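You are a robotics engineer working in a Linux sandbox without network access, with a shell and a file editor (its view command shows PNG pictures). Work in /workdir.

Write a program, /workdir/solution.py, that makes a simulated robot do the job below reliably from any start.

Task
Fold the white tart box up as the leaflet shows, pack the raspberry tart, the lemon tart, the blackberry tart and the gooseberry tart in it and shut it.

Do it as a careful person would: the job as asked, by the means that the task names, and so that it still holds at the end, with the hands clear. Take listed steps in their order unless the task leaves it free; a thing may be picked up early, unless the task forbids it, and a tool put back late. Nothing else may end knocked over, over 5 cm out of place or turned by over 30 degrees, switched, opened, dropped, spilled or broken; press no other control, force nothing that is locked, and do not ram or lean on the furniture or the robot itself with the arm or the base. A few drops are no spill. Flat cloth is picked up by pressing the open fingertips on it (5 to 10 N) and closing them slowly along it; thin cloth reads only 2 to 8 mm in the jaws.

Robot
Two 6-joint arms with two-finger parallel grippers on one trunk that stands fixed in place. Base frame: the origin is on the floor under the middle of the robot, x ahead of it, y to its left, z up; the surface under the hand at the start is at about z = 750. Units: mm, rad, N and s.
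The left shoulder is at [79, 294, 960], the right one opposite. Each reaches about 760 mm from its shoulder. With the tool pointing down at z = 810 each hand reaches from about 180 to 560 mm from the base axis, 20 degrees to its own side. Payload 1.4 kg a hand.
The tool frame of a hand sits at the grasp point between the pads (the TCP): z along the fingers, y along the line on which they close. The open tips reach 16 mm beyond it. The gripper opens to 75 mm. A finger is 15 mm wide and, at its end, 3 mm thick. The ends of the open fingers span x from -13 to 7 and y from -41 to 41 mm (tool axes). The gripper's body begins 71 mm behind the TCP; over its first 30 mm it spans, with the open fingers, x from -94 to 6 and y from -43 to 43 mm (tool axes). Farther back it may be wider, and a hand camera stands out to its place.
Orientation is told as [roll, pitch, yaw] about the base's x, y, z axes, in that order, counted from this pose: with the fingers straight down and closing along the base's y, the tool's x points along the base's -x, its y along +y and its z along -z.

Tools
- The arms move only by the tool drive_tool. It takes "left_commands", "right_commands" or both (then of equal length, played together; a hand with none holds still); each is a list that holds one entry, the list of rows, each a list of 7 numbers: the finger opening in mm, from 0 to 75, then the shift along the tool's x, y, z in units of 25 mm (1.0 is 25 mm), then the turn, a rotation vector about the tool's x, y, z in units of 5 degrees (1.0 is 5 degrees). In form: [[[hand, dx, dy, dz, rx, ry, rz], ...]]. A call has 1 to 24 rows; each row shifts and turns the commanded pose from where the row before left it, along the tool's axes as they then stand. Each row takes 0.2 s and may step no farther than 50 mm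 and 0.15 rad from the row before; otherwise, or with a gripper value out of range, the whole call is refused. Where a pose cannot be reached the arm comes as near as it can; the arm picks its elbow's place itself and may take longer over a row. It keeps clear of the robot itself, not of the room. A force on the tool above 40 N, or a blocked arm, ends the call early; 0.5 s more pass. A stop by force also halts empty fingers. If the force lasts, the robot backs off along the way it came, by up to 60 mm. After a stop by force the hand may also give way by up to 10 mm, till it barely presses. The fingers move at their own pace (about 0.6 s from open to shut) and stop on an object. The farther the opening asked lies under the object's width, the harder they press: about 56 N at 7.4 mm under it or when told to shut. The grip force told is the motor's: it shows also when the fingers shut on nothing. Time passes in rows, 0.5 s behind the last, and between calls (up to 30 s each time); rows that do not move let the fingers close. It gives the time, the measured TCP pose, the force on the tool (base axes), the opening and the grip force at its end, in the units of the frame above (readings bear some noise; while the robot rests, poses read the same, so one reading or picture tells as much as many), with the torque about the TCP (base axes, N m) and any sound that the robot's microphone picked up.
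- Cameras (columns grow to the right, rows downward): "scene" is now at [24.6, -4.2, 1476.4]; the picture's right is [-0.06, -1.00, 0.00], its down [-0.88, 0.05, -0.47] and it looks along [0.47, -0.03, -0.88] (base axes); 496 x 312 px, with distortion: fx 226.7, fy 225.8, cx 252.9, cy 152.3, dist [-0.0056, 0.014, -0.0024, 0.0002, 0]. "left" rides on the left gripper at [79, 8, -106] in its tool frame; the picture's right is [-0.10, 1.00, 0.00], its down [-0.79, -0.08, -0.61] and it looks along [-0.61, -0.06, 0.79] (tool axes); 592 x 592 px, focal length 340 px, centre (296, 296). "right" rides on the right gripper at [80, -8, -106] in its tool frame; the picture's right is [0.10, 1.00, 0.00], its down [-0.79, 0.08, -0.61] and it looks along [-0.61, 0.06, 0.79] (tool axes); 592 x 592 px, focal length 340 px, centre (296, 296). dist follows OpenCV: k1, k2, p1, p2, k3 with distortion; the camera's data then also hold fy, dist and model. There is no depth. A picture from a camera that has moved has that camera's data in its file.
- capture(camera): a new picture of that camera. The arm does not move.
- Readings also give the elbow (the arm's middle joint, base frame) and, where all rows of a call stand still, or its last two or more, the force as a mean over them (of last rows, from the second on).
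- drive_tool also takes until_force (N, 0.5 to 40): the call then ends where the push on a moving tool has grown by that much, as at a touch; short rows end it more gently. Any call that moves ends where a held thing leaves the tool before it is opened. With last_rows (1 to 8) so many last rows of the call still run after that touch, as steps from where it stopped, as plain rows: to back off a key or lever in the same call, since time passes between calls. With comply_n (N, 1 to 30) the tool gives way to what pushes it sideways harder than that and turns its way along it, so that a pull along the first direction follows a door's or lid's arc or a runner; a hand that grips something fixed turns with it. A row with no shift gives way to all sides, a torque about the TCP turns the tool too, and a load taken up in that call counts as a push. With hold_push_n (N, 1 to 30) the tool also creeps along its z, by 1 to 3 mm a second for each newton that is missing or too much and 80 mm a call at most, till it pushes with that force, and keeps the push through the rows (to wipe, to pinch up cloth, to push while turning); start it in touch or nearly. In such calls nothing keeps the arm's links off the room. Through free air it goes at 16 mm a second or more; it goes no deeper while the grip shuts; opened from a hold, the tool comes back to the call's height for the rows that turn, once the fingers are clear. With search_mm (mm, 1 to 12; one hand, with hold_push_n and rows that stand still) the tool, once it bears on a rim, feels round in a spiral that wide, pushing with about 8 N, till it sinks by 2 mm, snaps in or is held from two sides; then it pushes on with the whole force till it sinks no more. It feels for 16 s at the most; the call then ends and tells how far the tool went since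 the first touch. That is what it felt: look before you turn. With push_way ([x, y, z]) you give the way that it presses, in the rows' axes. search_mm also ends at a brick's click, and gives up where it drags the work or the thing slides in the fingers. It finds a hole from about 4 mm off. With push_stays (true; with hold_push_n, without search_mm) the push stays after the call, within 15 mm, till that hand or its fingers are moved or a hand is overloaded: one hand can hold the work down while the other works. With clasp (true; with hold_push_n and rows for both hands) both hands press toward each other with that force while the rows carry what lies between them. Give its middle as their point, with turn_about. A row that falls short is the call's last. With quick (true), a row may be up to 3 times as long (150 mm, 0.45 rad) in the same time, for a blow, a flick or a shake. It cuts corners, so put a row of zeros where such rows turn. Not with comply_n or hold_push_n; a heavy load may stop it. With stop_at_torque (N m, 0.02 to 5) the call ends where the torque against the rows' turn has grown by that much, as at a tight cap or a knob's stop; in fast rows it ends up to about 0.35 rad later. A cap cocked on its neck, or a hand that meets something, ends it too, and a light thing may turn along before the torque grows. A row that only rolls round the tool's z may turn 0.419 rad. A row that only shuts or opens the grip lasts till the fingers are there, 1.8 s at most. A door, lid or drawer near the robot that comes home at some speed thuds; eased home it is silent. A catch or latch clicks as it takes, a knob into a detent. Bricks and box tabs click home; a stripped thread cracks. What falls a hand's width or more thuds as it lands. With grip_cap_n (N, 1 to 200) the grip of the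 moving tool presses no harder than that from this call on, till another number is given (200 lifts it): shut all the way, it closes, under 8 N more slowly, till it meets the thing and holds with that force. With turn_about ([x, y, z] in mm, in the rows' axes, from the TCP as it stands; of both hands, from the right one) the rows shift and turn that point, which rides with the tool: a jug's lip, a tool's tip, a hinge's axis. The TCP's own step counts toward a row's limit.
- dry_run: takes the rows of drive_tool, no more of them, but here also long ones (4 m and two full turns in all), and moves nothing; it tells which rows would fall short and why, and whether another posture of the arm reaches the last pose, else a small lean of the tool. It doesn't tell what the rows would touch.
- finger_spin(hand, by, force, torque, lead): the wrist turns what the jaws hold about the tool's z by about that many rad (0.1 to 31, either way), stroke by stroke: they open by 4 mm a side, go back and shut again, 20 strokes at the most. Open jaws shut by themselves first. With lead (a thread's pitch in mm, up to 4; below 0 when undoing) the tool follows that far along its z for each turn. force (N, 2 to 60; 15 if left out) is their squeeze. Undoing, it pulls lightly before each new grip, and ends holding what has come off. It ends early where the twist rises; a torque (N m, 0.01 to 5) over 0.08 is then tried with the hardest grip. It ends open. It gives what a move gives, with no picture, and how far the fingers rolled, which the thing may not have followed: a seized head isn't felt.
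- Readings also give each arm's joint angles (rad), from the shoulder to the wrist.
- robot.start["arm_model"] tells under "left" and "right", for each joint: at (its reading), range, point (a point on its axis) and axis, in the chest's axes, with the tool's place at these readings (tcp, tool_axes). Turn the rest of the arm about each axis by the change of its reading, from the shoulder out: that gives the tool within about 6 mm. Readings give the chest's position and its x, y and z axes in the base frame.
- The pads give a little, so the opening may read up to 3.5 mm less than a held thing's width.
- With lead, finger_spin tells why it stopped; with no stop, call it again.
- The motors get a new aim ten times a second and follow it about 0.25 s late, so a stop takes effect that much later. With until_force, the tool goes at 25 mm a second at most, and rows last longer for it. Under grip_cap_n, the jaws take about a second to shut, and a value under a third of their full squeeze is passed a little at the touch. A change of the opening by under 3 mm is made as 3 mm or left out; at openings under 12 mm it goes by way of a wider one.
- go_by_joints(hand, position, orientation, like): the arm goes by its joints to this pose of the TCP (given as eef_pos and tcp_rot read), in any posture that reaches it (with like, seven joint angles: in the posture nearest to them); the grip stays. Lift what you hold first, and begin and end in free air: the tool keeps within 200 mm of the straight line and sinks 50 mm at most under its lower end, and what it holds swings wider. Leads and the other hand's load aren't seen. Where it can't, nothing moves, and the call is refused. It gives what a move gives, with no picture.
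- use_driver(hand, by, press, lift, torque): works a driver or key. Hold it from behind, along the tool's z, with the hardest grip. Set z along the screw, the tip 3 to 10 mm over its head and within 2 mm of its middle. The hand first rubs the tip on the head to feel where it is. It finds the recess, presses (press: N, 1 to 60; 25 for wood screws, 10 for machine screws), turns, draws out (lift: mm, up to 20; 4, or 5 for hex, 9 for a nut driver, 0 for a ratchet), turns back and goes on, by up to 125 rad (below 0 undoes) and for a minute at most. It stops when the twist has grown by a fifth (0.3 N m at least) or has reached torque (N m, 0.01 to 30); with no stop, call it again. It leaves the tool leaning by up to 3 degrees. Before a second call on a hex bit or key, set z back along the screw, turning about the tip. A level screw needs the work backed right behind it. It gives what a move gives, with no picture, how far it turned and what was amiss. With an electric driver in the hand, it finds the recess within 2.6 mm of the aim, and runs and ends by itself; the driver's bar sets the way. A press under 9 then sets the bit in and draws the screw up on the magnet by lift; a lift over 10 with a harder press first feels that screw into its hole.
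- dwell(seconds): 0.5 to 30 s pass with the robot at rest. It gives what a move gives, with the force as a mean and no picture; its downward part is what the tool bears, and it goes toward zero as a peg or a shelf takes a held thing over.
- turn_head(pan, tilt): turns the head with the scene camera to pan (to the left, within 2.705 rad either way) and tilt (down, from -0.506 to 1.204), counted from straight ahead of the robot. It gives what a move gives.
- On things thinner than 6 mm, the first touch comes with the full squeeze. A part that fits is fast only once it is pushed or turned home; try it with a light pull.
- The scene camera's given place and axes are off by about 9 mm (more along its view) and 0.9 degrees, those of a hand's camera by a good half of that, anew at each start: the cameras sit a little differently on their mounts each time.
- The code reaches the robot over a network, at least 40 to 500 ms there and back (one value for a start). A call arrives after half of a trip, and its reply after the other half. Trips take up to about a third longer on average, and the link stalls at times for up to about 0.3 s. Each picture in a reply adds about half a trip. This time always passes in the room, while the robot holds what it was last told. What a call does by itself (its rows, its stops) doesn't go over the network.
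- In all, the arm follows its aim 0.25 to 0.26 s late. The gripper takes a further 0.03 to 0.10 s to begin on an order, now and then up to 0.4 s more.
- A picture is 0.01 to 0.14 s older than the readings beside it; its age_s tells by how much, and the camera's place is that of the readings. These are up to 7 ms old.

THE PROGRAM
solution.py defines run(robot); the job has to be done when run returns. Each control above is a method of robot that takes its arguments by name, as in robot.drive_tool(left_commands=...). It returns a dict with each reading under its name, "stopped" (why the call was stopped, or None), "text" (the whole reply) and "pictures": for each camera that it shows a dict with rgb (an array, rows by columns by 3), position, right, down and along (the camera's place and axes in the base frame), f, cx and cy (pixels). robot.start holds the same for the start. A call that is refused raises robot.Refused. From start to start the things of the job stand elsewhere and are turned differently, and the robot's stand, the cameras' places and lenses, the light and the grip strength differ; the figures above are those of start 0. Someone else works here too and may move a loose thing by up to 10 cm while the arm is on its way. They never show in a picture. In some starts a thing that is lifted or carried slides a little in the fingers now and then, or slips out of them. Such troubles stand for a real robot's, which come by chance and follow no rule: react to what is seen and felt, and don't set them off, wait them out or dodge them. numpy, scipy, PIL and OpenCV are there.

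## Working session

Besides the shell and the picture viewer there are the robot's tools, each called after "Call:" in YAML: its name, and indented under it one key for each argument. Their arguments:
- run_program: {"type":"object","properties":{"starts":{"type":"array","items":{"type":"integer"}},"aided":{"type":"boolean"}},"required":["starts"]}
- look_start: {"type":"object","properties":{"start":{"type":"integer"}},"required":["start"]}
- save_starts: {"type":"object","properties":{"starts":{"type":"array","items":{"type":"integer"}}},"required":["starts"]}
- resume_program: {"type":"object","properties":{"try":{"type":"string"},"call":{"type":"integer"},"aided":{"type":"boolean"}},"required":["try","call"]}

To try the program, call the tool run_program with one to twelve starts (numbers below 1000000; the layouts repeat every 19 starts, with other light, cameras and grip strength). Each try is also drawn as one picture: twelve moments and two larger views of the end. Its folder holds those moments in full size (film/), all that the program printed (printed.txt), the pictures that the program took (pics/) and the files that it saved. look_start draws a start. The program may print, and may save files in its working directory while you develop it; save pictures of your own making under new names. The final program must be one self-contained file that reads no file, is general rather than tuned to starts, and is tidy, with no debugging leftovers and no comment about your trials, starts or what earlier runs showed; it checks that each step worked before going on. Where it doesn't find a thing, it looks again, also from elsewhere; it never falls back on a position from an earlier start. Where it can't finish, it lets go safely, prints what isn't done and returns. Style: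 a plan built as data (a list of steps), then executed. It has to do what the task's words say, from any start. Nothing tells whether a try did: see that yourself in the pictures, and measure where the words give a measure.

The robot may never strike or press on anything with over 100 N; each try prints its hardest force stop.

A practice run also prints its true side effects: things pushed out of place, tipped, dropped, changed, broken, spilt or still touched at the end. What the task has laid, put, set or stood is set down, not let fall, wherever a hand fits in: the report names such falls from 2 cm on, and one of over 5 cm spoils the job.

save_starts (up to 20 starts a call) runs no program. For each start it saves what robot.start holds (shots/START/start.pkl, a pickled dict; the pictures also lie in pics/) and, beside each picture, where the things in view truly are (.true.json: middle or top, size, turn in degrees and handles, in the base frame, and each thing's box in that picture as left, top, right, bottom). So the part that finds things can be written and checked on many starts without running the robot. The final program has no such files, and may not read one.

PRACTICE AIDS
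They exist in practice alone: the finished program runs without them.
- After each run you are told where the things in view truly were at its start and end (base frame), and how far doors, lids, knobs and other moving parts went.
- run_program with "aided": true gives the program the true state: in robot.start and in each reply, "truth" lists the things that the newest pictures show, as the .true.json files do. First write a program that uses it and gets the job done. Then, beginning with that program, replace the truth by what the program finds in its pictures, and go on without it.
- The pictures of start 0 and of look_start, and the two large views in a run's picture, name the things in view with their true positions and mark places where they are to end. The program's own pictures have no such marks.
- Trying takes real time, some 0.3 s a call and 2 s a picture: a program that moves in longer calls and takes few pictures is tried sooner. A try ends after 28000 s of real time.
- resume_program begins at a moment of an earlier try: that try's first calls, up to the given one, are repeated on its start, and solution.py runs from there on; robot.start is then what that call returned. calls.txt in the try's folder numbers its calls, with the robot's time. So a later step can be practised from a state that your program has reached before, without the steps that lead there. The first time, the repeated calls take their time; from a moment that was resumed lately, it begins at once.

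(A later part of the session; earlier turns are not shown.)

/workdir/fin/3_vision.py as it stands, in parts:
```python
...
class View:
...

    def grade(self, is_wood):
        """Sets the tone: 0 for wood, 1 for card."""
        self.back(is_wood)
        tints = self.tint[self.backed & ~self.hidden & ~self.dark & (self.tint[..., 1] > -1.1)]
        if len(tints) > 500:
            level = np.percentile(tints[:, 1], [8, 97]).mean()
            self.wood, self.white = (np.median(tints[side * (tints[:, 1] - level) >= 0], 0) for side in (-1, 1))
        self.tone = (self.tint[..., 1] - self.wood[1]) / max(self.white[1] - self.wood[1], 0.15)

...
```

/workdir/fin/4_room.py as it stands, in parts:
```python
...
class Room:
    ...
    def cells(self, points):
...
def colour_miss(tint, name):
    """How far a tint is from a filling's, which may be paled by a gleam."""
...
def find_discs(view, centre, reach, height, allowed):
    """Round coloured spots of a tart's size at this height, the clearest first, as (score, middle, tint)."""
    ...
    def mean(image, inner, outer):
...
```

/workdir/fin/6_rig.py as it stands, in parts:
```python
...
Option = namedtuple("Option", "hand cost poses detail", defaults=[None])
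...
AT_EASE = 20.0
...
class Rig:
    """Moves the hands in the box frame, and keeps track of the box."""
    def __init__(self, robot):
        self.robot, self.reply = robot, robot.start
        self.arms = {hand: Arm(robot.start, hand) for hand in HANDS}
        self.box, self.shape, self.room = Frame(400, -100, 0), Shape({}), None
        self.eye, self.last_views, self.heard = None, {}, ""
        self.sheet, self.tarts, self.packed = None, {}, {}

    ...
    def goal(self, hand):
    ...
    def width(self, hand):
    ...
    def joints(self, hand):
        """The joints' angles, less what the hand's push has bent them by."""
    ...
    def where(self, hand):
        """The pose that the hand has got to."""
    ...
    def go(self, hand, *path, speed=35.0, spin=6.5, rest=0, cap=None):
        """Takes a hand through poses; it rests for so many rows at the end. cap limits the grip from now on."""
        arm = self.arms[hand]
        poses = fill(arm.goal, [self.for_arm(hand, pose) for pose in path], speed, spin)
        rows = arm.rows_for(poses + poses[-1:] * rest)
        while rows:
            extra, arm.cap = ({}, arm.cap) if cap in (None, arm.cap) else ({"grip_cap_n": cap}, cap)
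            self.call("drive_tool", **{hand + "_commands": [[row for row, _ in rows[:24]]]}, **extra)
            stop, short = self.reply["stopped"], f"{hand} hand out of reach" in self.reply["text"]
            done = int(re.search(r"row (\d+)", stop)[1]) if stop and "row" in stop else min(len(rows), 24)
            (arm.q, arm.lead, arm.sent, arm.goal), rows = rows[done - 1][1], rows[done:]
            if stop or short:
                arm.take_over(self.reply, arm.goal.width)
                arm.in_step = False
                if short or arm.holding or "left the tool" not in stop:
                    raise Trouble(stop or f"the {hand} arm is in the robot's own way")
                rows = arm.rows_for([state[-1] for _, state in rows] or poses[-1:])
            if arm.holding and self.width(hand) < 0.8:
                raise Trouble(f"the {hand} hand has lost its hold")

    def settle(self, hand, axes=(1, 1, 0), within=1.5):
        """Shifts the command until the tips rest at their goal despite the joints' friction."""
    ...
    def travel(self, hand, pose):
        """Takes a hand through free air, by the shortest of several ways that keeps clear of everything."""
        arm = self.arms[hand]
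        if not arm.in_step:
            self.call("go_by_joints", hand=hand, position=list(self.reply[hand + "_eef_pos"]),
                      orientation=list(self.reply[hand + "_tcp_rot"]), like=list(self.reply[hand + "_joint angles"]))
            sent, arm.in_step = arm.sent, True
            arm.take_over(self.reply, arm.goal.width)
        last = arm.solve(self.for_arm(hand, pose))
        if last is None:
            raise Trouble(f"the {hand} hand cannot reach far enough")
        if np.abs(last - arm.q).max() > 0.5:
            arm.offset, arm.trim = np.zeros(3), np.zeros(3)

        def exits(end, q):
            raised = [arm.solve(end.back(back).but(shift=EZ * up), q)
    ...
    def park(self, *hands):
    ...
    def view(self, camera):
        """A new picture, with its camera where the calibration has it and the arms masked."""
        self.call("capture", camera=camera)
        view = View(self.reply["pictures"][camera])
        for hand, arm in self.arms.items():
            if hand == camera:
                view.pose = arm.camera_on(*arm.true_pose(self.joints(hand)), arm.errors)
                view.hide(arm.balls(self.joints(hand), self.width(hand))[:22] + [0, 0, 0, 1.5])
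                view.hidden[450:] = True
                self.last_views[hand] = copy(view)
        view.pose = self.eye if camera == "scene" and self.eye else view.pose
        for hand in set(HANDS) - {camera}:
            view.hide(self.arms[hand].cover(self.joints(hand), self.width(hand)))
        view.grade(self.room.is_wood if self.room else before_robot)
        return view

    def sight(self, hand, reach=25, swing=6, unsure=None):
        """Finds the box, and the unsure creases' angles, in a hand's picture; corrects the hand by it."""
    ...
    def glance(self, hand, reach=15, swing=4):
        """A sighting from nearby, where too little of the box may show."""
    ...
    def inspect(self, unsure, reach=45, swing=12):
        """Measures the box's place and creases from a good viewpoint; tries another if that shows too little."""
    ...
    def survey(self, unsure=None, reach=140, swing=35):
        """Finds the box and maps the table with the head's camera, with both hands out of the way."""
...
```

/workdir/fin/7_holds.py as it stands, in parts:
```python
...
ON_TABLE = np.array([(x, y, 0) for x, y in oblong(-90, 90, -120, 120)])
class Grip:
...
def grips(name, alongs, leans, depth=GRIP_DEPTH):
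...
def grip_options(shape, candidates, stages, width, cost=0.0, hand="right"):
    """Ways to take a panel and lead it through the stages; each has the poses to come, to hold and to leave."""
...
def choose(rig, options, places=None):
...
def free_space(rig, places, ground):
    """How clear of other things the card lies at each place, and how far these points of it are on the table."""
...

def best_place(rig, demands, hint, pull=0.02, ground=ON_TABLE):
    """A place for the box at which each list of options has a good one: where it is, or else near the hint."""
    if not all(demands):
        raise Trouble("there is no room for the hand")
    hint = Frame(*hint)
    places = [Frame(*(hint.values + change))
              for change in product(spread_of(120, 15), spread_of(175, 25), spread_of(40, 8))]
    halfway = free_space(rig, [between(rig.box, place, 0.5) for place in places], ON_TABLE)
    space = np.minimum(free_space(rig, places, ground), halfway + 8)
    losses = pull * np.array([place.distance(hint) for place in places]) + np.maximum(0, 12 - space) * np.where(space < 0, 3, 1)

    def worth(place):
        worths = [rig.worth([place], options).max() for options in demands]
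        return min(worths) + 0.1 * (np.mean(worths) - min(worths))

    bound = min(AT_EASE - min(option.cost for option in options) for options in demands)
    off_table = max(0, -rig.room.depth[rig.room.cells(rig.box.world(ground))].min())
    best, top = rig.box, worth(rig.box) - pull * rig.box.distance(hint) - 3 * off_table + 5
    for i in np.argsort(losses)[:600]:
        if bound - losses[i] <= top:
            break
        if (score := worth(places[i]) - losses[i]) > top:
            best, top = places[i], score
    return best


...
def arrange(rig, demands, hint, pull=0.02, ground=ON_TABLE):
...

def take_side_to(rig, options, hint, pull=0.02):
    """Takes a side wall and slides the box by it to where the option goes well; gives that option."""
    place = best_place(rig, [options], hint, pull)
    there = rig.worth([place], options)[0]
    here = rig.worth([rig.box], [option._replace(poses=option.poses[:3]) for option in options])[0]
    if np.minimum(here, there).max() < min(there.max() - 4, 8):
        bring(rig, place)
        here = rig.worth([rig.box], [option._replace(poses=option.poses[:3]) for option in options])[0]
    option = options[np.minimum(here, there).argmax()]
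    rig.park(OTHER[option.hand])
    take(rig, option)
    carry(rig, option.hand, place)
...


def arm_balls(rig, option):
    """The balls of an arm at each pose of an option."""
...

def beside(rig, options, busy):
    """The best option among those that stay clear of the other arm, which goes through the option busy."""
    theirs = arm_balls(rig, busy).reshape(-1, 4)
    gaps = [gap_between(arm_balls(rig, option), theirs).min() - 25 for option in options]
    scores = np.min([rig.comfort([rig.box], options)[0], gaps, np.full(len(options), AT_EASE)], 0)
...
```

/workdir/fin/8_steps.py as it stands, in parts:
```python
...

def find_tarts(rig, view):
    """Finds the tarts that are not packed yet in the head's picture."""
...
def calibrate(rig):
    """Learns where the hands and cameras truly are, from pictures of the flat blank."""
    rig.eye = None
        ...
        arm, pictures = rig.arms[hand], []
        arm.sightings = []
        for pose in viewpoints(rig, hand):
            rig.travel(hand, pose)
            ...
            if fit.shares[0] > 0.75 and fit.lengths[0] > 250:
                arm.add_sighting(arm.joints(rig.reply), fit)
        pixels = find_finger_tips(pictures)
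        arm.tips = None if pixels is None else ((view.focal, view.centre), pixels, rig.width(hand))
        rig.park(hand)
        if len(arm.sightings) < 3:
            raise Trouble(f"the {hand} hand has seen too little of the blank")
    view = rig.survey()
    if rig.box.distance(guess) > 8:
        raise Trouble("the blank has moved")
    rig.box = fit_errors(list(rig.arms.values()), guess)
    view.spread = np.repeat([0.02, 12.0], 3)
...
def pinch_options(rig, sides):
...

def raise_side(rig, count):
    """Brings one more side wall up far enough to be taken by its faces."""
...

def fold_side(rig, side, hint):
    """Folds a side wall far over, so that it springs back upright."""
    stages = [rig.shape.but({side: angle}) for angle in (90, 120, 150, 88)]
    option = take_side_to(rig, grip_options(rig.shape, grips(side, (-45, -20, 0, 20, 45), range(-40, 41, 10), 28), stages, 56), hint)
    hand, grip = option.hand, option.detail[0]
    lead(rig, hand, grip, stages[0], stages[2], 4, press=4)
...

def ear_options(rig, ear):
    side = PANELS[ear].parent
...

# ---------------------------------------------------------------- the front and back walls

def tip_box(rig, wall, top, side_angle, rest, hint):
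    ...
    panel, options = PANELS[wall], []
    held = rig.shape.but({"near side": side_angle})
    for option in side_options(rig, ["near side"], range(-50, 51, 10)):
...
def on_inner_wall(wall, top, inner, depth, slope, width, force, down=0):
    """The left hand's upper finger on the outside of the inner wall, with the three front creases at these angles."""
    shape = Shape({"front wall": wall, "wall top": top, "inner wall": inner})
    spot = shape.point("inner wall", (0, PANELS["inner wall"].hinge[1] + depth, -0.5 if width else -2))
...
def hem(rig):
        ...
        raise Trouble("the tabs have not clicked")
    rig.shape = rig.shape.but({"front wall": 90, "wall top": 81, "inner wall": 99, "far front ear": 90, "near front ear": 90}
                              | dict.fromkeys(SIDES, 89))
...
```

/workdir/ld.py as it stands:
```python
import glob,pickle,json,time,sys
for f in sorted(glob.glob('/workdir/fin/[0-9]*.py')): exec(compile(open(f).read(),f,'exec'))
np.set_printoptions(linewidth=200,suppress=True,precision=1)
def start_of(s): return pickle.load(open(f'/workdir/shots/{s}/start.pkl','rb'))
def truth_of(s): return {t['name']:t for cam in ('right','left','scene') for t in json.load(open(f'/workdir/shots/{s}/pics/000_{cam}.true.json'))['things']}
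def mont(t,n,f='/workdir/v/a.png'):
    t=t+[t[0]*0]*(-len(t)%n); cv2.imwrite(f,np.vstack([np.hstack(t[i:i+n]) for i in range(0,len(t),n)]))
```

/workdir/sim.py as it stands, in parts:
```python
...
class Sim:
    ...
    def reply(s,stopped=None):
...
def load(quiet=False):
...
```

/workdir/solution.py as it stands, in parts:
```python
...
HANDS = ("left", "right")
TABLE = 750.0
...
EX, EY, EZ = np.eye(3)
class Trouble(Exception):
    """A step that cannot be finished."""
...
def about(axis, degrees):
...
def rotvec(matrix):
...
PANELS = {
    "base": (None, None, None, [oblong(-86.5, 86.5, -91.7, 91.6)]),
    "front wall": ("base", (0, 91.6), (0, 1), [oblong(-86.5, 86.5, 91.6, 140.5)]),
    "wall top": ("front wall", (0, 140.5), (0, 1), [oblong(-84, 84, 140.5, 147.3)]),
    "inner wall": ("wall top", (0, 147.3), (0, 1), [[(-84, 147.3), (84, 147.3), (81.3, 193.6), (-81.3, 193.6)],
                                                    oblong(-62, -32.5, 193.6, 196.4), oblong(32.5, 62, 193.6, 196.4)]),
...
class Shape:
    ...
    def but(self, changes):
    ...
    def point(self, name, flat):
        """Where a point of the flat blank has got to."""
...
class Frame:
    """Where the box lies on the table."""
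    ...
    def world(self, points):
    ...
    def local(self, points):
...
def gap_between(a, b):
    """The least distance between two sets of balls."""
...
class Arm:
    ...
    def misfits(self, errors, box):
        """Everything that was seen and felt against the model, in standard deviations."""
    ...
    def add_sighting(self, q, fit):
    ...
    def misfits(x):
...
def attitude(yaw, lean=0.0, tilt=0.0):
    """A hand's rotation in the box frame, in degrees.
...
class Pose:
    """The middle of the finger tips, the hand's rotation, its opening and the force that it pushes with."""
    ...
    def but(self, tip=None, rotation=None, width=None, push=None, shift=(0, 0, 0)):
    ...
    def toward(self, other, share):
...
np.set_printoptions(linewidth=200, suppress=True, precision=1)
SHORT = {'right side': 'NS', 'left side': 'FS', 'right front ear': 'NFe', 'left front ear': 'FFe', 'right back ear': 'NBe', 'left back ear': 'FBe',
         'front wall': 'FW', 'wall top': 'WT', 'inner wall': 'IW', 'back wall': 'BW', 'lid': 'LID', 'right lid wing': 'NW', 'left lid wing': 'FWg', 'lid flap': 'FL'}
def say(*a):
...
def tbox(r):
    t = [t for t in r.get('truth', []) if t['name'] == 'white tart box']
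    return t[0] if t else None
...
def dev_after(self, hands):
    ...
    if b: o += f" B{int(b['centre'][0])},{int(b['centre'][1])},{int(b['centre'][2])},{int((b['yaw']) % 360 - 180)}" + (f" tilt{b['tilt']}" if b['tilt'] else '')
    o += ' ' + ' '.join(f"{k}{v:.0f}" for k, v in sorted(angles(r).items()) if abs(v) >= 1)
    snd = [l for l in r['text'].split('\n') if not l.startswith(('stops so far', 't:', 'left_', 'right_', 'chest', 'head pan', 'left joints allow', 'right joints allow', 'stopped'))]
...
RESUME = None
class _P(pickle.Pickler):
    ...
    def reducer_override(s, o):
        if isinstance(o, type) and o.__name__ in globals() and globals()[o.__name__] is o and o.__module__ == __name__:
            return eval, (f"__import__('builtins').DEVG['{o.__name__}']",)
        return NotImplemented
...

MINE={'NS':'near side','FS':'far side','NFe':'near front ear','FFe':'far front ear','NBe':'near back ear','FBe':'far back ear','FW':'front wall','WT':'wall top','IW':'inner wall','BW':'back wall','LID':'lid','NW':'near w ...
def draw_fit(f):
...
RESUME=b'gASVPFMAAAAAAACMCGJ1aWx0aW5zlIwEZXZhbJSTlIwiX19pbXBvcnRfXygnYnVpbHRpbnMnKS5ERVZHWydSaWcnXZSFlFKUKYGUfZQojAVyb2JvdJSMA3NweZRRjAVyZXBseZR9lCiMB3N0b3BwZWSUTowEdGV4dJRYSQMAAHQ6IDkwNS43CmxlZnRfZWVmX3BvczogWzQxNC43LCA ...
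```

```bash
cd /workdir && python3 - <<'E'
p='fin/8_steps.py'; s=open(p).read()
a=s.index('def raise_side('); b=s.index('def fold_side(')
s=s[:a]+'''def raise_side(rig, sides):
    """Brings the handiest of these side walls a stage further up."""
    options = pinch_options(rig, sides)
    if max(rig.shape[side] for side in SIDES) > 35:
        ground = np.r_[ON_TABLE * [1, 0.8, 1], [PANELS[sides[0]].out * 150]]
        arrange(rig, [options], (385, -225, -10), ground=ground)
    for i, option in enumerate(options):
        pinch = option.detail
        depth = rig.room.depth[rig.room.cells(rig.box.world(pinch.hinge + 57 * pinch.out))]
        options[i] = option._replace(cost=option.cost + 2 * max(0, 5 - depth) - rig.shape[pinch.grip.name])
    hand, _, poses, pinch = choose(rig, options)
    side = pinch.grip.name
    rig.park(OTHER[hand])
    rig.travel(hand, poses[0])
    rig.sight(hand)
    (bite if rig.shape[side] > 14.5 else nick)(rig, hand, pinch, rig.shape[side])
    rig.inspect({side: (0, 64)})


'''+s[b:]
s=s.replace('def fold_side(rig, side, hint):','def fold_side(rig, side):')
s=s.replace('''    option = take_side_to(rig, grip_options(rig.shape, grips(side, (-45, -20, 0, 20, 45), range(-40, 41, 10), 28), stages, 56), hint)
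''','''    options = grip_options(rig.shape, grips(side, (-45, -20, 0, 20, 45), range(-40, 41, 10), 28), stages, 56)
    option = take_side_to(rig, options, (385, -230, -10) if side == "far side" else (360, -215, -20))
''')
s=s.replace('''def ear_options(''','''def stand_sides(rig, count):
    """Works on the side walls until so many of them stand."""
    for _ in range(8):
        low = sorted((side for side in SIDES if rig.shape[side] < 80), key=lambda side: -rig.shape[side])
        if len(low) <= len(SIDES) - count:
            return
        if rig.shape[low[0]] > 35:
            fold_side(rig, low[0])
        else:
            raise_side(rig, low)
    raise Trouble("the side wall does not stay up")


def ear_options(''')
s=s.replace('''        arm.sightings = []
''','''        arm.sightings, tints = [], []
''').replace('''                arm.add_sighting(arm.joints(rig.reply), fit)
''','''                arm.add_sighting(arm.joints(rig.reply), fit)
                tints.append((view.wood, view.white))
''').replace('''has seen too little of the blank")
''','''has seen too little of the blank")
        rig.tints[hand] = np.median(tints, 0)
''')
s+='''

# ---------------------------------------------------------------- the tarts

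SLOTS = {"raspberry": (35, -38), "lemon": (-35, -38), "blackberry": (35, 32), "gooseberry": (-35, 32)}
TART_LEANS = (0, 10, 20, 28, 36)
RIM = 21.5


def at_tart(middle, yaw, lean, width):
    """The fingers on both sides of a tart's rim."""
    rotation = attitude(yaw, lean)
    return Pose(np.r_[middle[:2], RIM] + rotation @ [3, 0, 10], rotation, width)


def tart_options(rig, middle, others, width):
    """Ways to stand round a tart, clear of the card and of the other tarts; the details are the leans."""
    choices = list(product(range(0, 360, 15), TART_LEANS))
    poses = [at_tart(middle, yaw, lean, width) for yaw, lean in choices]
    balls = np.array([pose.balls() for pose in poses])
    gaps = np.minimum(rig.shape.gap(balls + [0, 0, 5, 0]), rig.shape.gap(balls + [0, 0, 25, 0]))
    for other in others:
        beside_it = np.maximum(np.linalg.norm(balls[..., :2] - other[:2], axis=-1) - TART_RADIUS, 0)
        gaps = np.minimum(gaps, (np.hypot(beside_it, np.maximum(balls[..., 2] - RIM - 2, 0)) - balls[..., 3]).min(-1))
    return [Option(hand, max(0, 9 - gap) + lean / 10, [pose.but(shift=62 * EZ), pose], lean)
            for (_, lean), pose, gap in zip(choices, poses, gaps) for hand in HANDS if gap > 1]


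def pick_options(rig, name):
    """Ways to take a tart where it is, each with all that speaks against it."""
    middle = rig.box.local(rig.tarts[name])
    options = tart_options(rig, middle, [rig.box.local(rig.tarts[other]) for other in rig.tarts if other != name], 74)
    if not options:
        raise Trouble(f"there is no room round the {name} tart")
    outward = middle - rig.box.local(rig.sheet)
    outward /= np.linalg.norm(outward[:2])
    high = rig.comfort([rig.box], [option._replace(poses=option.poses[:1]) for option in options], 5)[0]
    comfort = np.minimum(high, rig.comfort([rig.box], options, -30)[0])
    return [option._replace(cost=option.cost + AT_EASE - min(room, AT_EASE)
                            + 6 * abs(np.prod(outward @ option.poses[1].rotation @ [[0, 1], [1, 0], [0, 0]])))
            for option, room in zip(options, comfort)]


def place_options(rig, name, picks):
    """Ways to set a tart in its place, each burdened with the best way to take it with that hand and lean."""
    earlier = [np.array(SLOTS[other]) for other in list(SLOTS)[:list(SLOTS).index(name)]]
    burden = {}
    for option in sorted(picks, key=lambda option: -option.cost):
        burden[option.hand, option.detail] = option.cost
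    return [option._replace(cost=option.cost + burden[option.hand, option.detail])
            for option in tart_options(rig, np.array(SLOTS[name]), earlier, 66)
            if burden.get((option.hand, option.detail), np.inf) < 30]


def route(pick, place):
    """The way of a tart: low over the table, and just over the wall near the box."""
    poses = []
    for share in np.linspace(0, 1, 12):
        pose = pick.toward(place, share)
        outside = np.abs(pose.tip[:2]).max() - 140
        poses.append(pose.but(width=0, shift=EZ * np.clip(62 - 0.8 * outside, 28, 62)))
    return poses


def best_route(rig, name):
    picks = pick_options(rig, name)
    places = place_options(rig, name, picks)
    if not places:
        raise Trouble(f"the {name} tart is out of reach")
    options = []
    for i in np.argsort(-rig.worth([rig.box], places)[0])[:12]:
        place = places[i]
        alike = sorted((pick for pick in picks if (pick.hand, pick.detail) == (place.hand, place.detail)),
                       key=lambda pick: pick.cost)[:8]
        for pick in alike:
            turning = np.linalg.norm(rotvec(pick.poses[1].rotation.T @ place.poses[1].rotation))
            options.append(Option(place.hand, place.cost + pick.cost - alike[0].cost + turning,
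                                  route(pick.poses[1], place.poses[1]) + place.poses[1:], (pick.poses[1], place.poses[1])))
    return options[(np.minimum(rig.comfort([rig.box], options, -20)[0], AT_EASE) - [one.cost for one in options]).argmax()]


def spot_tart(rig, hand, name, near, reach):
    """Where a hand's camera sees this tart, in the box frame as that hand has it."""
    view, offset = rig.view(hand), rig.arms[hand].offset
    discs = find_discs(view, rig.box.world(near) - offset, reach, TABLE + RIM - offset[2], lambda points: True)
    discs = [disc for disc in discs if min(FILLINGS, key=lambda kind: colour_miss(disc[2], kind)) == name
             or colour_miss(disc[2], name) < 0.2]
    if not discs:
        raise Trouble(f"the {name} tart is not where it should be")
    return rig.box.local(discs[0][1] + offset)


def pack(rig, name):
    """Takes a tart gently by its rim and sets it in its place in the box."""
    rig.park(*HANDS)
    find_tarts(rig, rig.survey(reach=25, swing=6))
    if name not in rig.tarts:
        raise Trouble(f"the {name} tart is not to be seen")
    demands = {other: place_options(rig, other, pick_options(rig, other)) for other in rig.tarts}
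    if not demands[name] or rig.worth([rig.box], demands[name]).max() < 8:
        arrange(rig, [options for options in demands.values() if options], (380, -130, 0), 0.01)
    hand, _, _, (pick, place) = best_route(rig, name)
    middle = rig.box.local(rig.tarts[name])
    rig.park(OTHER[hand])
    rig.travel(hand, pick.but(shift=70 * EZ))
    for height, reach in ((45, 35), (0, 12)):
        seen = spot_tart(rig, hand, name, middle, reach)
        pick, middle = pick.but(shift=(seen - middle) * [1, 1, 0]), seen
        rig.go(hand, pick.but(shift=max(height, 22) * EZ), speed=10, rest=1)
    rig.settle(hand)
    rig.go(hand, pick, speed=6, rest=1)
    rig.settle(hand, EZ)
    rig.go(hand, pick.but(width=62), rest=1, cap=TART_GRIP)
    rig.go(hand, pick.but(width=0), rest=10)
    if not 44 < rig.width(hand) < 57:
        raise Trouble(f"the {name} tart is not in the jaws")
    rig.arms[hand].holding = True
    way, down = route(pick, place), pick
    try:
        rig.go(hand, way[0], speed=7)
        rig.go(hand, *way, speed=20, spin=5)
        down = place
        rig.glance(hand, 15, 4)
        rig.go(hand, place.but(width=0, shift=62 * EZ), speed=6, rest=1)
        rig.settle(hand)
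        rig.go(hand, place.but(width=0, shift=10 * EZ), speed=8)
    finally:
        if rig.width(hand) > 40:
            set_down(rig, hand, down)
    seen = spot_tart(rig, hand, name, np.r_[SLOTS[name], RIM], 25)
    if np.abs(seen[:2] - (0, -4)).max() > 47:
        raise Trouble(f"the {name} tart is too near the wall")
    rig.packed[name] = seen


def set_down(rig, hand, pose):
    """Lowers the tart in the jaws to this pose, lets it go and rises."""
    above = max(rig.goal(hand).tip[2] - pose.tip[2], 0)
    rig.go(hand, pose.but(width=0, shift=above * EZ), pose.but(width=0, shift=6 * EZ), speed=10)
    rig.settle(hand)
    rig.go(hand, pose.but(width=0), speed=3, rest=2)
    rig.arms[hand].holding = False
    rig.go(hand, pose.but(width=66), rest=5)
    rig.go(hand, pose.but(width=66, shift=62 * EZ), speed=10, cap=200)


# ---------------------------------------------------------------- the lid


def slanted(slope, sideways, yaw):
    """A hand whose fingers point down and by slope toward the box's front."""
    return about(EX, slope) @ about(EY, -sideways) @ attitude(yaw)


def lid_options(rig):
    """Ways for a finger tip to raise the lid from behind and bring it over until the wings are between the sides."""
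    wall, lid = rig.shape["back wall"], max(rig.shape["lid"], 0)
    rows = [(wall - 8, 0, 152, 0), (wall + 10, 3, 160, 0.1), (65, 8, 160, 0.3), (90, 12, 152, 0.5), (91, 30, 135, 0.6),
            (91, 48, 120, 0.7), (91, 62, 122, 0.8)]
    stages = [rig.shape.but({"back wall": back, "lid": max(over, lid)}) for back, over, _, _ in rows]
    options = []
    for yaw, first, middle, sideways in product(range(0, 360, 45), (60, 70), (30, 45), (0, 25, 40)):
        slopes = np.interp([row[3] for row in rows], (0, 0.5, 1), (first, middle, 30))
        poses = [Pose(stage.point("lid", (0, PANELS["lid"].hinge[1] - row[2], -2)), slanted(slope, sideways, yaw))
                 for stage, row, slope in zip(stages, rows, slopes)]
        gap = min(stage.gap(pose.but(shift=-4 * stage.places["lid"][0][:, 2]).balls()) for stage, pose in zip(stages, poses))
        if gap > -4:
            options.append(Option("right", (70 - first + 45 - middle) / 10, [poses[0].back(50)] + poses))
    return options


def stop_options(rig, hand, spot, slopes, way_in):
    """Ways to stand two finger tips against a wall from outside, so that the box cannot slide."""
    options = []
    for slope, sideways, yaw in product(slopes, (-20, 0, 20), (90, 270)):
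        pose = Pose(spot, slanted(slope, sideways, yaw), 50)
        if pose.balls()[4:, 2:].dot([1, -1]).min() > 10:
            options.append(Option(hand, abs(sideways) / 5 + abs(slope - slopes[0]) / 10,
                                  [pose.but(shift=shift) for shift in way_in] + [pose]))
    return options


def tuck_options():
    """Ways for the lower finger to land on the flap, push it behind the front wall and take the lid down."""
    options = []
    for sideways, yaw in product((-30, -15, 0, 15, 30, 45), (0, 180)):
        poses = [Pose((0, y, z) - about(EX, -25) @ EY * 22.5, slanted(-25, sideways, yaw), 45)
                 for y, z in ((95, 150), (95, 77), (88, 77), (81, 77), (75, 77), (77, 58), (80, 105))]
        options.append(Option("left", abs(sideways) / 5, poses))
    return options


def shut_lid(rig):
    """Brings the lid over, guides its flap in behind the front wall and presses it down level."""
    lids, tucks = lid_options(rig), tuck_options()
    fronts = stop_options(rig, "left", (0, 96, 34), (-55, -45), [(0, 15, 30)])
    backs = stop_options(rig, "right", (0, -97, 38), (25, 35, 45), [(0, -25, 30), (0, -10, 0)])
    arrange(rig, [lids, tucks, fronts, backs], (420, -140, 0), 0.06)
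    tuck = choose(rig, tucks)
    lid = beside(rig, lids, tuck._replace(poses=tuck.poses[:2]), slice(-1, None))
    front, back = beside(rig, fronts, lid), beside(rig, backs, tuck)
    rig.park("right")
    rig.travel("left", front.poses[0])
    rig.glance("left")
    rig.go("left", *front.poses, speed=6)
    rig.travel("right", lid.poses[0])
    rig.go("right", lid.poses[1], speed=10)
    rig.go("right", *lid.poses[2:5], speed=8, spin=4)
    rig.go("right", *lid.poses[5:], speed=8, spin=4)
    rig.shape = rig.shape.but({"back wall": 90, "lid": 62})
    rig.go("left", front.poses[-1].but(shift=(0, 45, 20)))
    rig.travel("left", tuck.poses[0])
    rig.go("left", tuck.poses[1], speed=8, rest=2)
    rig.shape = rig.shape.but({"lid": 75})
    rig.go("right", lid.poses[-1].but(shift=(0, -30, 30)))
    rig.travel("right", back.poses[0])
    rig.go("right", *back.poses[1:], speed=8)
    for pose in tuck.poses[2:5]:
        rig.go("left", pose.but(push=-3 * EY), speed=4, rest=2)
    rig.go("left", tuck.poses[5], speed=6, rest=2)
    rig.go("right", *back.poses[::-1], speed=8)
    rig.go("left", tuck.poses[6], speed=6)
    press = tuck.poses[6].but(tip=(0, 62, 95), width=0)
    rig.go("left", press, rest=2)
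    rig.go("left", press.but(tip=(0, 62, 52)), speed=5, rest=2)
    rig.go("left", press.but(tip=(0, 62, 52), push=-3 * EZ), rest=6)
    rig.go("left", press.but(tip=(0, 62, 65)), speed=5)
    rig.go("left", press.but(tip=(0, 90, 130)))
    rig.shape = rig.shape.but({"back wall": 88, "lid": 92, "flap": 92, "near wing": 90, "far wing": 90})
    rig.inspect({"lid": (20, 96), "back wall": (40, 92)})
'''
s=s.replace("RIM = 21.5\n","RIM, TART_GRIP = 21.5, 4\n")
open(p,'w').write(s)
p='fin/7_holds.py'; s=open(p).read()
s=s.replace('def beside(rig, options, busy):','def beside(rig, options, busy, part=slice(None)):').replace('gap_between(arm_balls(rig, option), theirs)','gap_between(arm_balls(rig, option)[part], theirs)')
open(p,'w').write(s)
p='fin/6_rig.py'; s=open(p).read()
s=s.replace('self.eye, self.last_views, self.heard = None, {}, ""','self.eye, self.last_views, self.tints, self.heard = None, {}, {}, ""')
s=s.replace("view.grade(self.room.is_wood if self.room else before_robot)","view.grade(self.room.is_wood if self.room else before_robot, self.tints.get(camera))")
s=s.replace('''            sent, arm.in_step = arm.sent, True
''','''            arm.in_step = True
''')
open(p,'w').write(s)
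p='fin/3_vision.py'; s=open(p).read()
s=s.replace('''    def grade(self, is_wood):
        """Sets the tone: 0 for wood, 1 for card."""''','''    def grade(self, is_wood, usual=None):
        """Sets the tone: 0 for wood, 1 for card. Where one of them hardly shows, the camera's usual tints serve."""''')
s=s.replace('''        self.tone = (self.tint[..., 1] - self.wood[1]) / max''','''        if usual is not None and (len(tints) <= 500 or np.abs([self.wood, self.white] - usual).max() > 0.12):
            self.wood, self.white = usual
        self.tone = (self.tint[..., 1] - self.wood[1]) / max''')
open(p,'w').write(s)
E
cat > fin/9_plan.py <<'E'
# ---------------------------------------------------------------- the plan

# wanted: the least angles that creases must keep for the step to count; moved: the creases that it may leave anywhere.
Step = namedtuple("Step", "name action arguments wanted moved", defaults=[(), {}, ()])
EARS = ("far front ear", "far back ear", "near back ear", "near front ear")
PLAN = [
    Step("find the blank and the tarts", find_things),
    Step("learn the arms' errors", calibrate),
    Step("stand one side up", stand_sides, (1,), moved=SIDES),
    Step("stand the other side up", stand_sides, (2,), moved=SIDES),
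    Step("turn the four ears in", fold_ears, (EARS,), dict.fromkeys(EARS, 60)),
    Step("raise the front wall", tip_box, ("front wall", 78, 96, 35, (390, -275, 5)), {"front wall": 24}),
    Step("lock the inner wall", hem, moved=("front wall", "wall top", "inner wall")),
    Step("raise the back wall", tip_box, ("back wall", 90, 90, 30, (380, -100, -10)), {"back wall": 18}),
    Step("fold the flap in", fold_flap, ("flap", 95, (410, -170, 12)), {"flap": 40}),
    Step("start the near wing", fold_flap, ("near wing", 105, (410, -170, 12)), {"near wing": 40}),
    Step("fold the near wing in", fold_flap, ("near wing", 158, (420, -110, -40)), {"near wing": 78}),
    Step("start the far wing", fold_flap, ("far wing", 105, (420, -110, -40)), {"far wing": 40}),
    Step("fold the far wing in", fold_flap, ("far wing", 158, (420, -110, -40)), {"far wing": 78}),
    *(Step(f"pack the {name} tart", pack, (name,)) for name in FILLINGS),
    Step("shut the lid", shut_lid, (), {"back wall": 80, "lid": 84}),
]


def let_go(rig):
    """Opens both hands where they are and draws them back into free air."""
    for hand, arm in rig.arms.items():
        arm.holding = False
        with suppress(Trouble):
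            pose = rig.goal(hand).but(push=np.zeros(3))
            if rig.shape.gap(pose.balls()) < 30 or pose.tip[2] < 60:
                wide = pose.but(width=max(pose.width, 60))
                rig.go(hand, pose.but(width=max(pose.width, 14)), wide, rest=3, cap=200)
                rig.go(hand, wide.back(45), wide.back(45).but(shift=25 * EZ), speed=10)


def recover(rig, step):
    """Lets go and finds out how things stand."""
    let_go(rig)
    if rig.tints:
        unsure = {name: (-14 if name in EARS else 0, 102) for name in (*step.wanted, *step.moved)}
        rig.survey(unsure)
        rig.inspect(unsure, 20, 6)


def carry_out(rig, step):
    """Tries a step until it is seen to have worked; says whether it has."""
    for _ in range(4):
        try:
            step.action(rig, *step.arguments)
        except Trouble as trouble:
            print(f"{step.name}: {trouble}")
            with suppress(Trouble):
                recover(rig, step)
            if not step.wanted:
                continue
        if all(rig.shape[name] >= least for name, least in step.wanted.items()):
            return True
    return False


def run(robot):
    rig = Rig(robot)
    for i, step in enumerate(PLAN):
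        if not carry_out(rig, step):
            let_go(rig)
            print("Not done:", "; ".join(rest.name for rest in PLAN[i:]))
            break
    else:
        print("The box is folded, packed and shut.")
    with suppress(Trouble):
        rig.park(*HANDS)
E
cat > devf.py <<'E'
# ===== DEV HOOKS (not part of the final program)
import pickle, io, base64, builtins, time, traceback
builtins.DEVG = globals(); RESUME = None; UPTO = 99; DEV = {'n': 0, 'A': {}, 'B': None, 'T': {}, 'step': 0}
np.set_printoptions(linewidth=200, suppress=True, precision=1)
SHORT = {'right side': 'NS', 'left side': 'FS', 'right front ear': 'NFe', 'left front ear': 'FFe', 'right back ear': 'NBe', 'left back ear': 'FBe',
         'front wall': 'FW', 'wall top': 'WT', 'inner wall': 'IW', 'back wall': 'BW', 'lid': 'LID', 'right lid wing': 'NW', 'left lid wing': 'FWg', 'lid flap': 'FL'}
MINE = {'NS': 'near side', 'FS': 'far side', 'NFe': 'near front ear', 'FFe': 'far front ear', 'NBe': 'near back ear', 'FBe': 'far back ear', 'FW': 'front wall', 'WT': 'wall top', 'IW': 'inner wall', 'BW': 'back wall', 'LID': 'lid', 'NW': 'near wing', 'FWg': 'far wing', 'FL': 'flap'}
INV = {v: k for k, v in MINE.items()}
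def say(*a):
    with open('log.txt', 'a') as f: print(*a, file=f)
def I(v): return str(np.round(v).astype(int).tolist()).replace(' ', '')
def learn(r):
    for t in r.get('truth', []):
        n = t['name']
        if n == 'white tart box': DEV['B'] = t
        elif 'now' in t and n[15:] in SHORT: DEV['A'][SHORT[n[15:]]] = t['now']
        elif n.endswith(' tart') or 'sheet' in n: DEV['T'][n.split()[0]] = t
def tframe():
    b = DEV['B']; return b and Frame(b['centre'][0], b['centre'][1], b['yaw'] % 360 - 180)
def tstate():
    b = DEV['B']
    return (f"B{I(tframe().values)}" + (f"z{b['centre'][2]:.0f}" if b['centre'][2] > 753 else '') + ' ' + ' '.join(f"{k}{v:.0f}" for k, v in sorted(DEV['A'].items()) if abs(v) >= 1.5)) if b else ''
def dump(o):
    with open('rec.pkl', 'ab') as f: pickle.dump(o, f)
_call = Rig.call
def call(self, control, **kw):
    _call(self, control, **kw); DEV['n'] += 1; r = self.reply; learn(r)
    dump(dict(n=DEV['n'], control=control, r={k: v for k, v in r.items() if k != 'pictures'}))
    extra = [l for l in r['text'].split('\n') if 'heard' in l or 'out of reach' in l]
    if r['stopped'] or extra: say(f"!#{DEV['n']}", (r['stopped'] or '')[:110], *extra)
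    if control == 'dwell': say(f" #{DEV['n']} dwell", tstate())
Rig.call = call
_go = Rig.go
def go(self, hand, *a, **kw):
    try: _go(self, hand, *a, **kw)
    finally:
        r = self.reply; g, w = self.goal(hand), self.where(hand)
        say(f" #{DEV['n']} {hand[0]} g{I(g.tip)} e{I(w.tip - g.tip)} w{w.width:.1f} G{r[hand + '_gripper_force']:.0f} F{I(np.array(r[hand + '_contact_force']) @ self.box.rotation)}", tstate())
Rig.go = go
Rig.note_gap = lambda self, hand, gap: gap < 10 and say('! travel gap', hand, round(gap))
_view = Rig.view
def view(self, camera):
    v = _view(self, camera); DEV['view'] = v
    dump(dict(n=DEV['n'], control='view', camera=camera, png=cv2.imencode('.png', v.rgb)[1], focal=v.focal, centre=v.centre, pose=v.pose, hidden=np.packbits(v.hidden), backed=np.packbits(v.backed),
              usual=self.tints.get(camera), box=self.box.values, angles=self.shape.angles, B=DEV['B'], A=dict(DEV['A']), T=dict(DEV['T']), step=DEV['step']))
    return v
Rig.view = view
_locate = locate
def locate(views, box, shape, reach, swing, unsure):
    dump(dict(n=DEV['n'], control='locate', args=(reach, swing, unsure)))
    try: f = _locate(views, box, shape, reach, swing, unsure)
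    except Trouble: say(f"? #{DEV['n']} locate failed r{reach}", tstate()); raise
    t = tframe()
    say(f"= #{DEV['n']} {'scene' if views[0].size[0] < 500 else 'hand'} r{reach} share{f.shares[0]:.2f} len{f.lengths[0]:.0f} moved{I(f.box.values - box.values)}", f"err{I(f.box.values - t.values)} cam{I(f.poses[0][0] - views[0].pose[0])}" if t else I(f.box.values),
        *[f"{INV[k]}={f.shape[k]:.0f}/{DEV['A'].get(INV[k], -99):.0f}" for k in INV if k in unsure or (t and abs(f.shape[k] - DEV['A'].get(INV[k], f.shape[k])) > 6)])
    return f
locate.__globals__['locate'] = locate
def traced(name, text):
    f = globals()[name]
    def g(*a, **k):
        t = time.process_time(); o = f(*a, **k); t = time.process_time() - t
        say(f"* {name}", text(o, *a, **k), f"{t:.0f}s" if t > 3 else ''); return o
    globals()[name] = g
def otext(rig, o):
    d = o.detail; d = d[0] if isinstance(d, tuple) else d; d = getattr(d, 'grip', d)
    return f"{o.hand} comfort{rig.comfort([rig.box], [o])[0, 0]:.0f} cost{o.cost:.0f} " + (f"{d.name} al{d.along:.0f} lean{d.lean:.0f} f{d.flip}" if isinstance(d, Grip) else f"z{I(o.poses[-1].rotation[:, 2] * 100)} x{I(o.poses[-1].rotation[:, 0] * 100)} at{I(o.poses[-1].tip)}")
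traced('choose', lambda o, rig, *a: otext(rig, o))
traced('take_side_to', lambda o, rig, *a: otext(rig, o))
traced('best_route', lambda o, rig, *a: otext(rig, o))
traced('beside', lambda o, rig, options, busy, part=slice(None): otext(rig, o) + f" gap{gap_between(arm_balls(rig, o)[part], arm_balls(rig, busy).reshape(-1, 4)).min():.0f}")
traced('best_place', lambda o, rig, demands, hint, *a: f"{I(rig.box.values)}->{I(o.values)} hint{hint} worth{I([rig.worth([o], d).max() for d in demands])} space{free_space(rig, [o], ON_TABLE)[0]:.0f}")
traced('fit_errors', lambda o, arms, guess: f"moved{I(o.values - guess.values)} " + (f"err{(o.values - tframe().values).round(1)} " if DEV['B'] else '') + ' '.join(f"{a.hand} n{len(a.sightings)} rms{np.sqrt(np.mean(a.misfits(a.errors, o)[15:] ** 2)):.1f} tips{a.tips is not None}" for a in arms))
traced('find_tarts', lambda o, rig, v: ' '.join(f"{k[0]}{I(p[:2] - DEV['T'][k]['centre'][:2]) if k in DEV['T'] else I(p[:2])}" for k, p in rig.tarts.items()) + f" sheet{rig.sheet is not None and I(rig.sheet[:2])}")
traced('spot_tart', lambda o, rig, hand, name, near, reach: f"{name} moved{I((o - near)[:2])} " + (f"err{I(rig.box.world(o)[:2] - DEV['T'][name]['centre'][:2])} inbox{I(tframe().local(DEV['T'][name]['centre']))}" if name in DEV['T'] else ''))
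class _P(pickle.Pickler):
    def persistent_id(s, o): return 'robot' if o is DEV.get('robot') else None
    def reducer_override(s, o):
        if isinstance(o, type) and globals().get(o.__name__) is o and o.__module__ == __name__: return eval, (f"__import__('builtins').DEVG['{o.__name__}']",)
        return NotImplemented
def checkpoint(rig, i):
    import zlib
    r = copy(rig); r.reply = {k: v for k, v in rig.reply.items() if k != 'pictures'}; r.last_views = {}
    for h, v in rig.last_views.items():
        v = copy(v); v.rgb = v.tint = v.tone = None; v.dark = v.backed = v.hidden; r.last_views[h] = v
    f = io.BytesIO(); _P(f).dump((r, {k: v for k, v in DEV.items() if k not in ('robot', 'view')}))
    open(f"ck_{i:02d}_{DEV['n']}.pkl", 'wb').write(zlib.compress(f.getvalue()))
_carry_out = carry_out
def carry_out(rig, step):
    i = DEV['step'] = PLAN0.index(step); checkpoint(rig, i); say(f"== {i} {step.name} #{DEV['n']} t{rig.reply['t']:.0f}", tstate())
    return _carry_out(rig, step)
_print = print
def print(*a, **k):
    if 'file' not in k: say('!!', *a)
    _print(*a, **k)
_run, _Rig, PLAN0 = run, Rig, list(PLAN)
def run(robot):
    import zlib
    DEV['robot'] = robot; learn(robot.start); g = globals(); first = 0
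    if RESUME:
        class U(pickle.Unpickler):
            def persistent_load(s, pid): return robot
        rig, d = U(io.BytesIO(zlib.decompress(base64.b64decode(RESUME)))).load(); DEV.update(d); first = d['step']
    else: rig = Rig(robot)
    PLAN[:] = PLAN0[first:UPTO]; g['Rig'] = lambda r: rig
    try: _run(robot)
    except Exception: say('!! CRASH', traceback.format_exc()[-900:])
    finally: g['Rig'] = _Rig
    if UPTO < len(PLAN0): DEV['step'] = UPTO; checkpoint(rig, UPTO)
    say(f"== end #{DEV['n']} t{rig.reply['t']:.0f}", tstate())
E
cat > b.py <<'E'
"""b.py [final] [upto=N] [RUN STEP]: builds solution.py from fin/ (+ dev hooks, + checkpoint)"""
import sys,glob,base64
A=sys.argv[1:]; s='\n\n'.join(open(f).read() for f in sorted(glob.glob('fin/[0-9]*.py')))
if 'final' not in A:
    s+='\n\n'+open('devf.py').read()
    for a in [a for a in A if '=' in a]: s+=f"\nUPTO={a[5:]}\n"; A.remove(a)
    if A:
        f=sorted(glob.glob(f'runs/{A[0]}*/ck_{int(A[1]):02d}_*.pkl'))[-1]; print(f)
        s+=f"\nRESUME={base64.b64encode(open(f,'rb').read())!r}\n"
open('solution.py','w').write(s); compile(s,'s','exec')
E
python3 b.py upto=2
```

```text
(no output)
```

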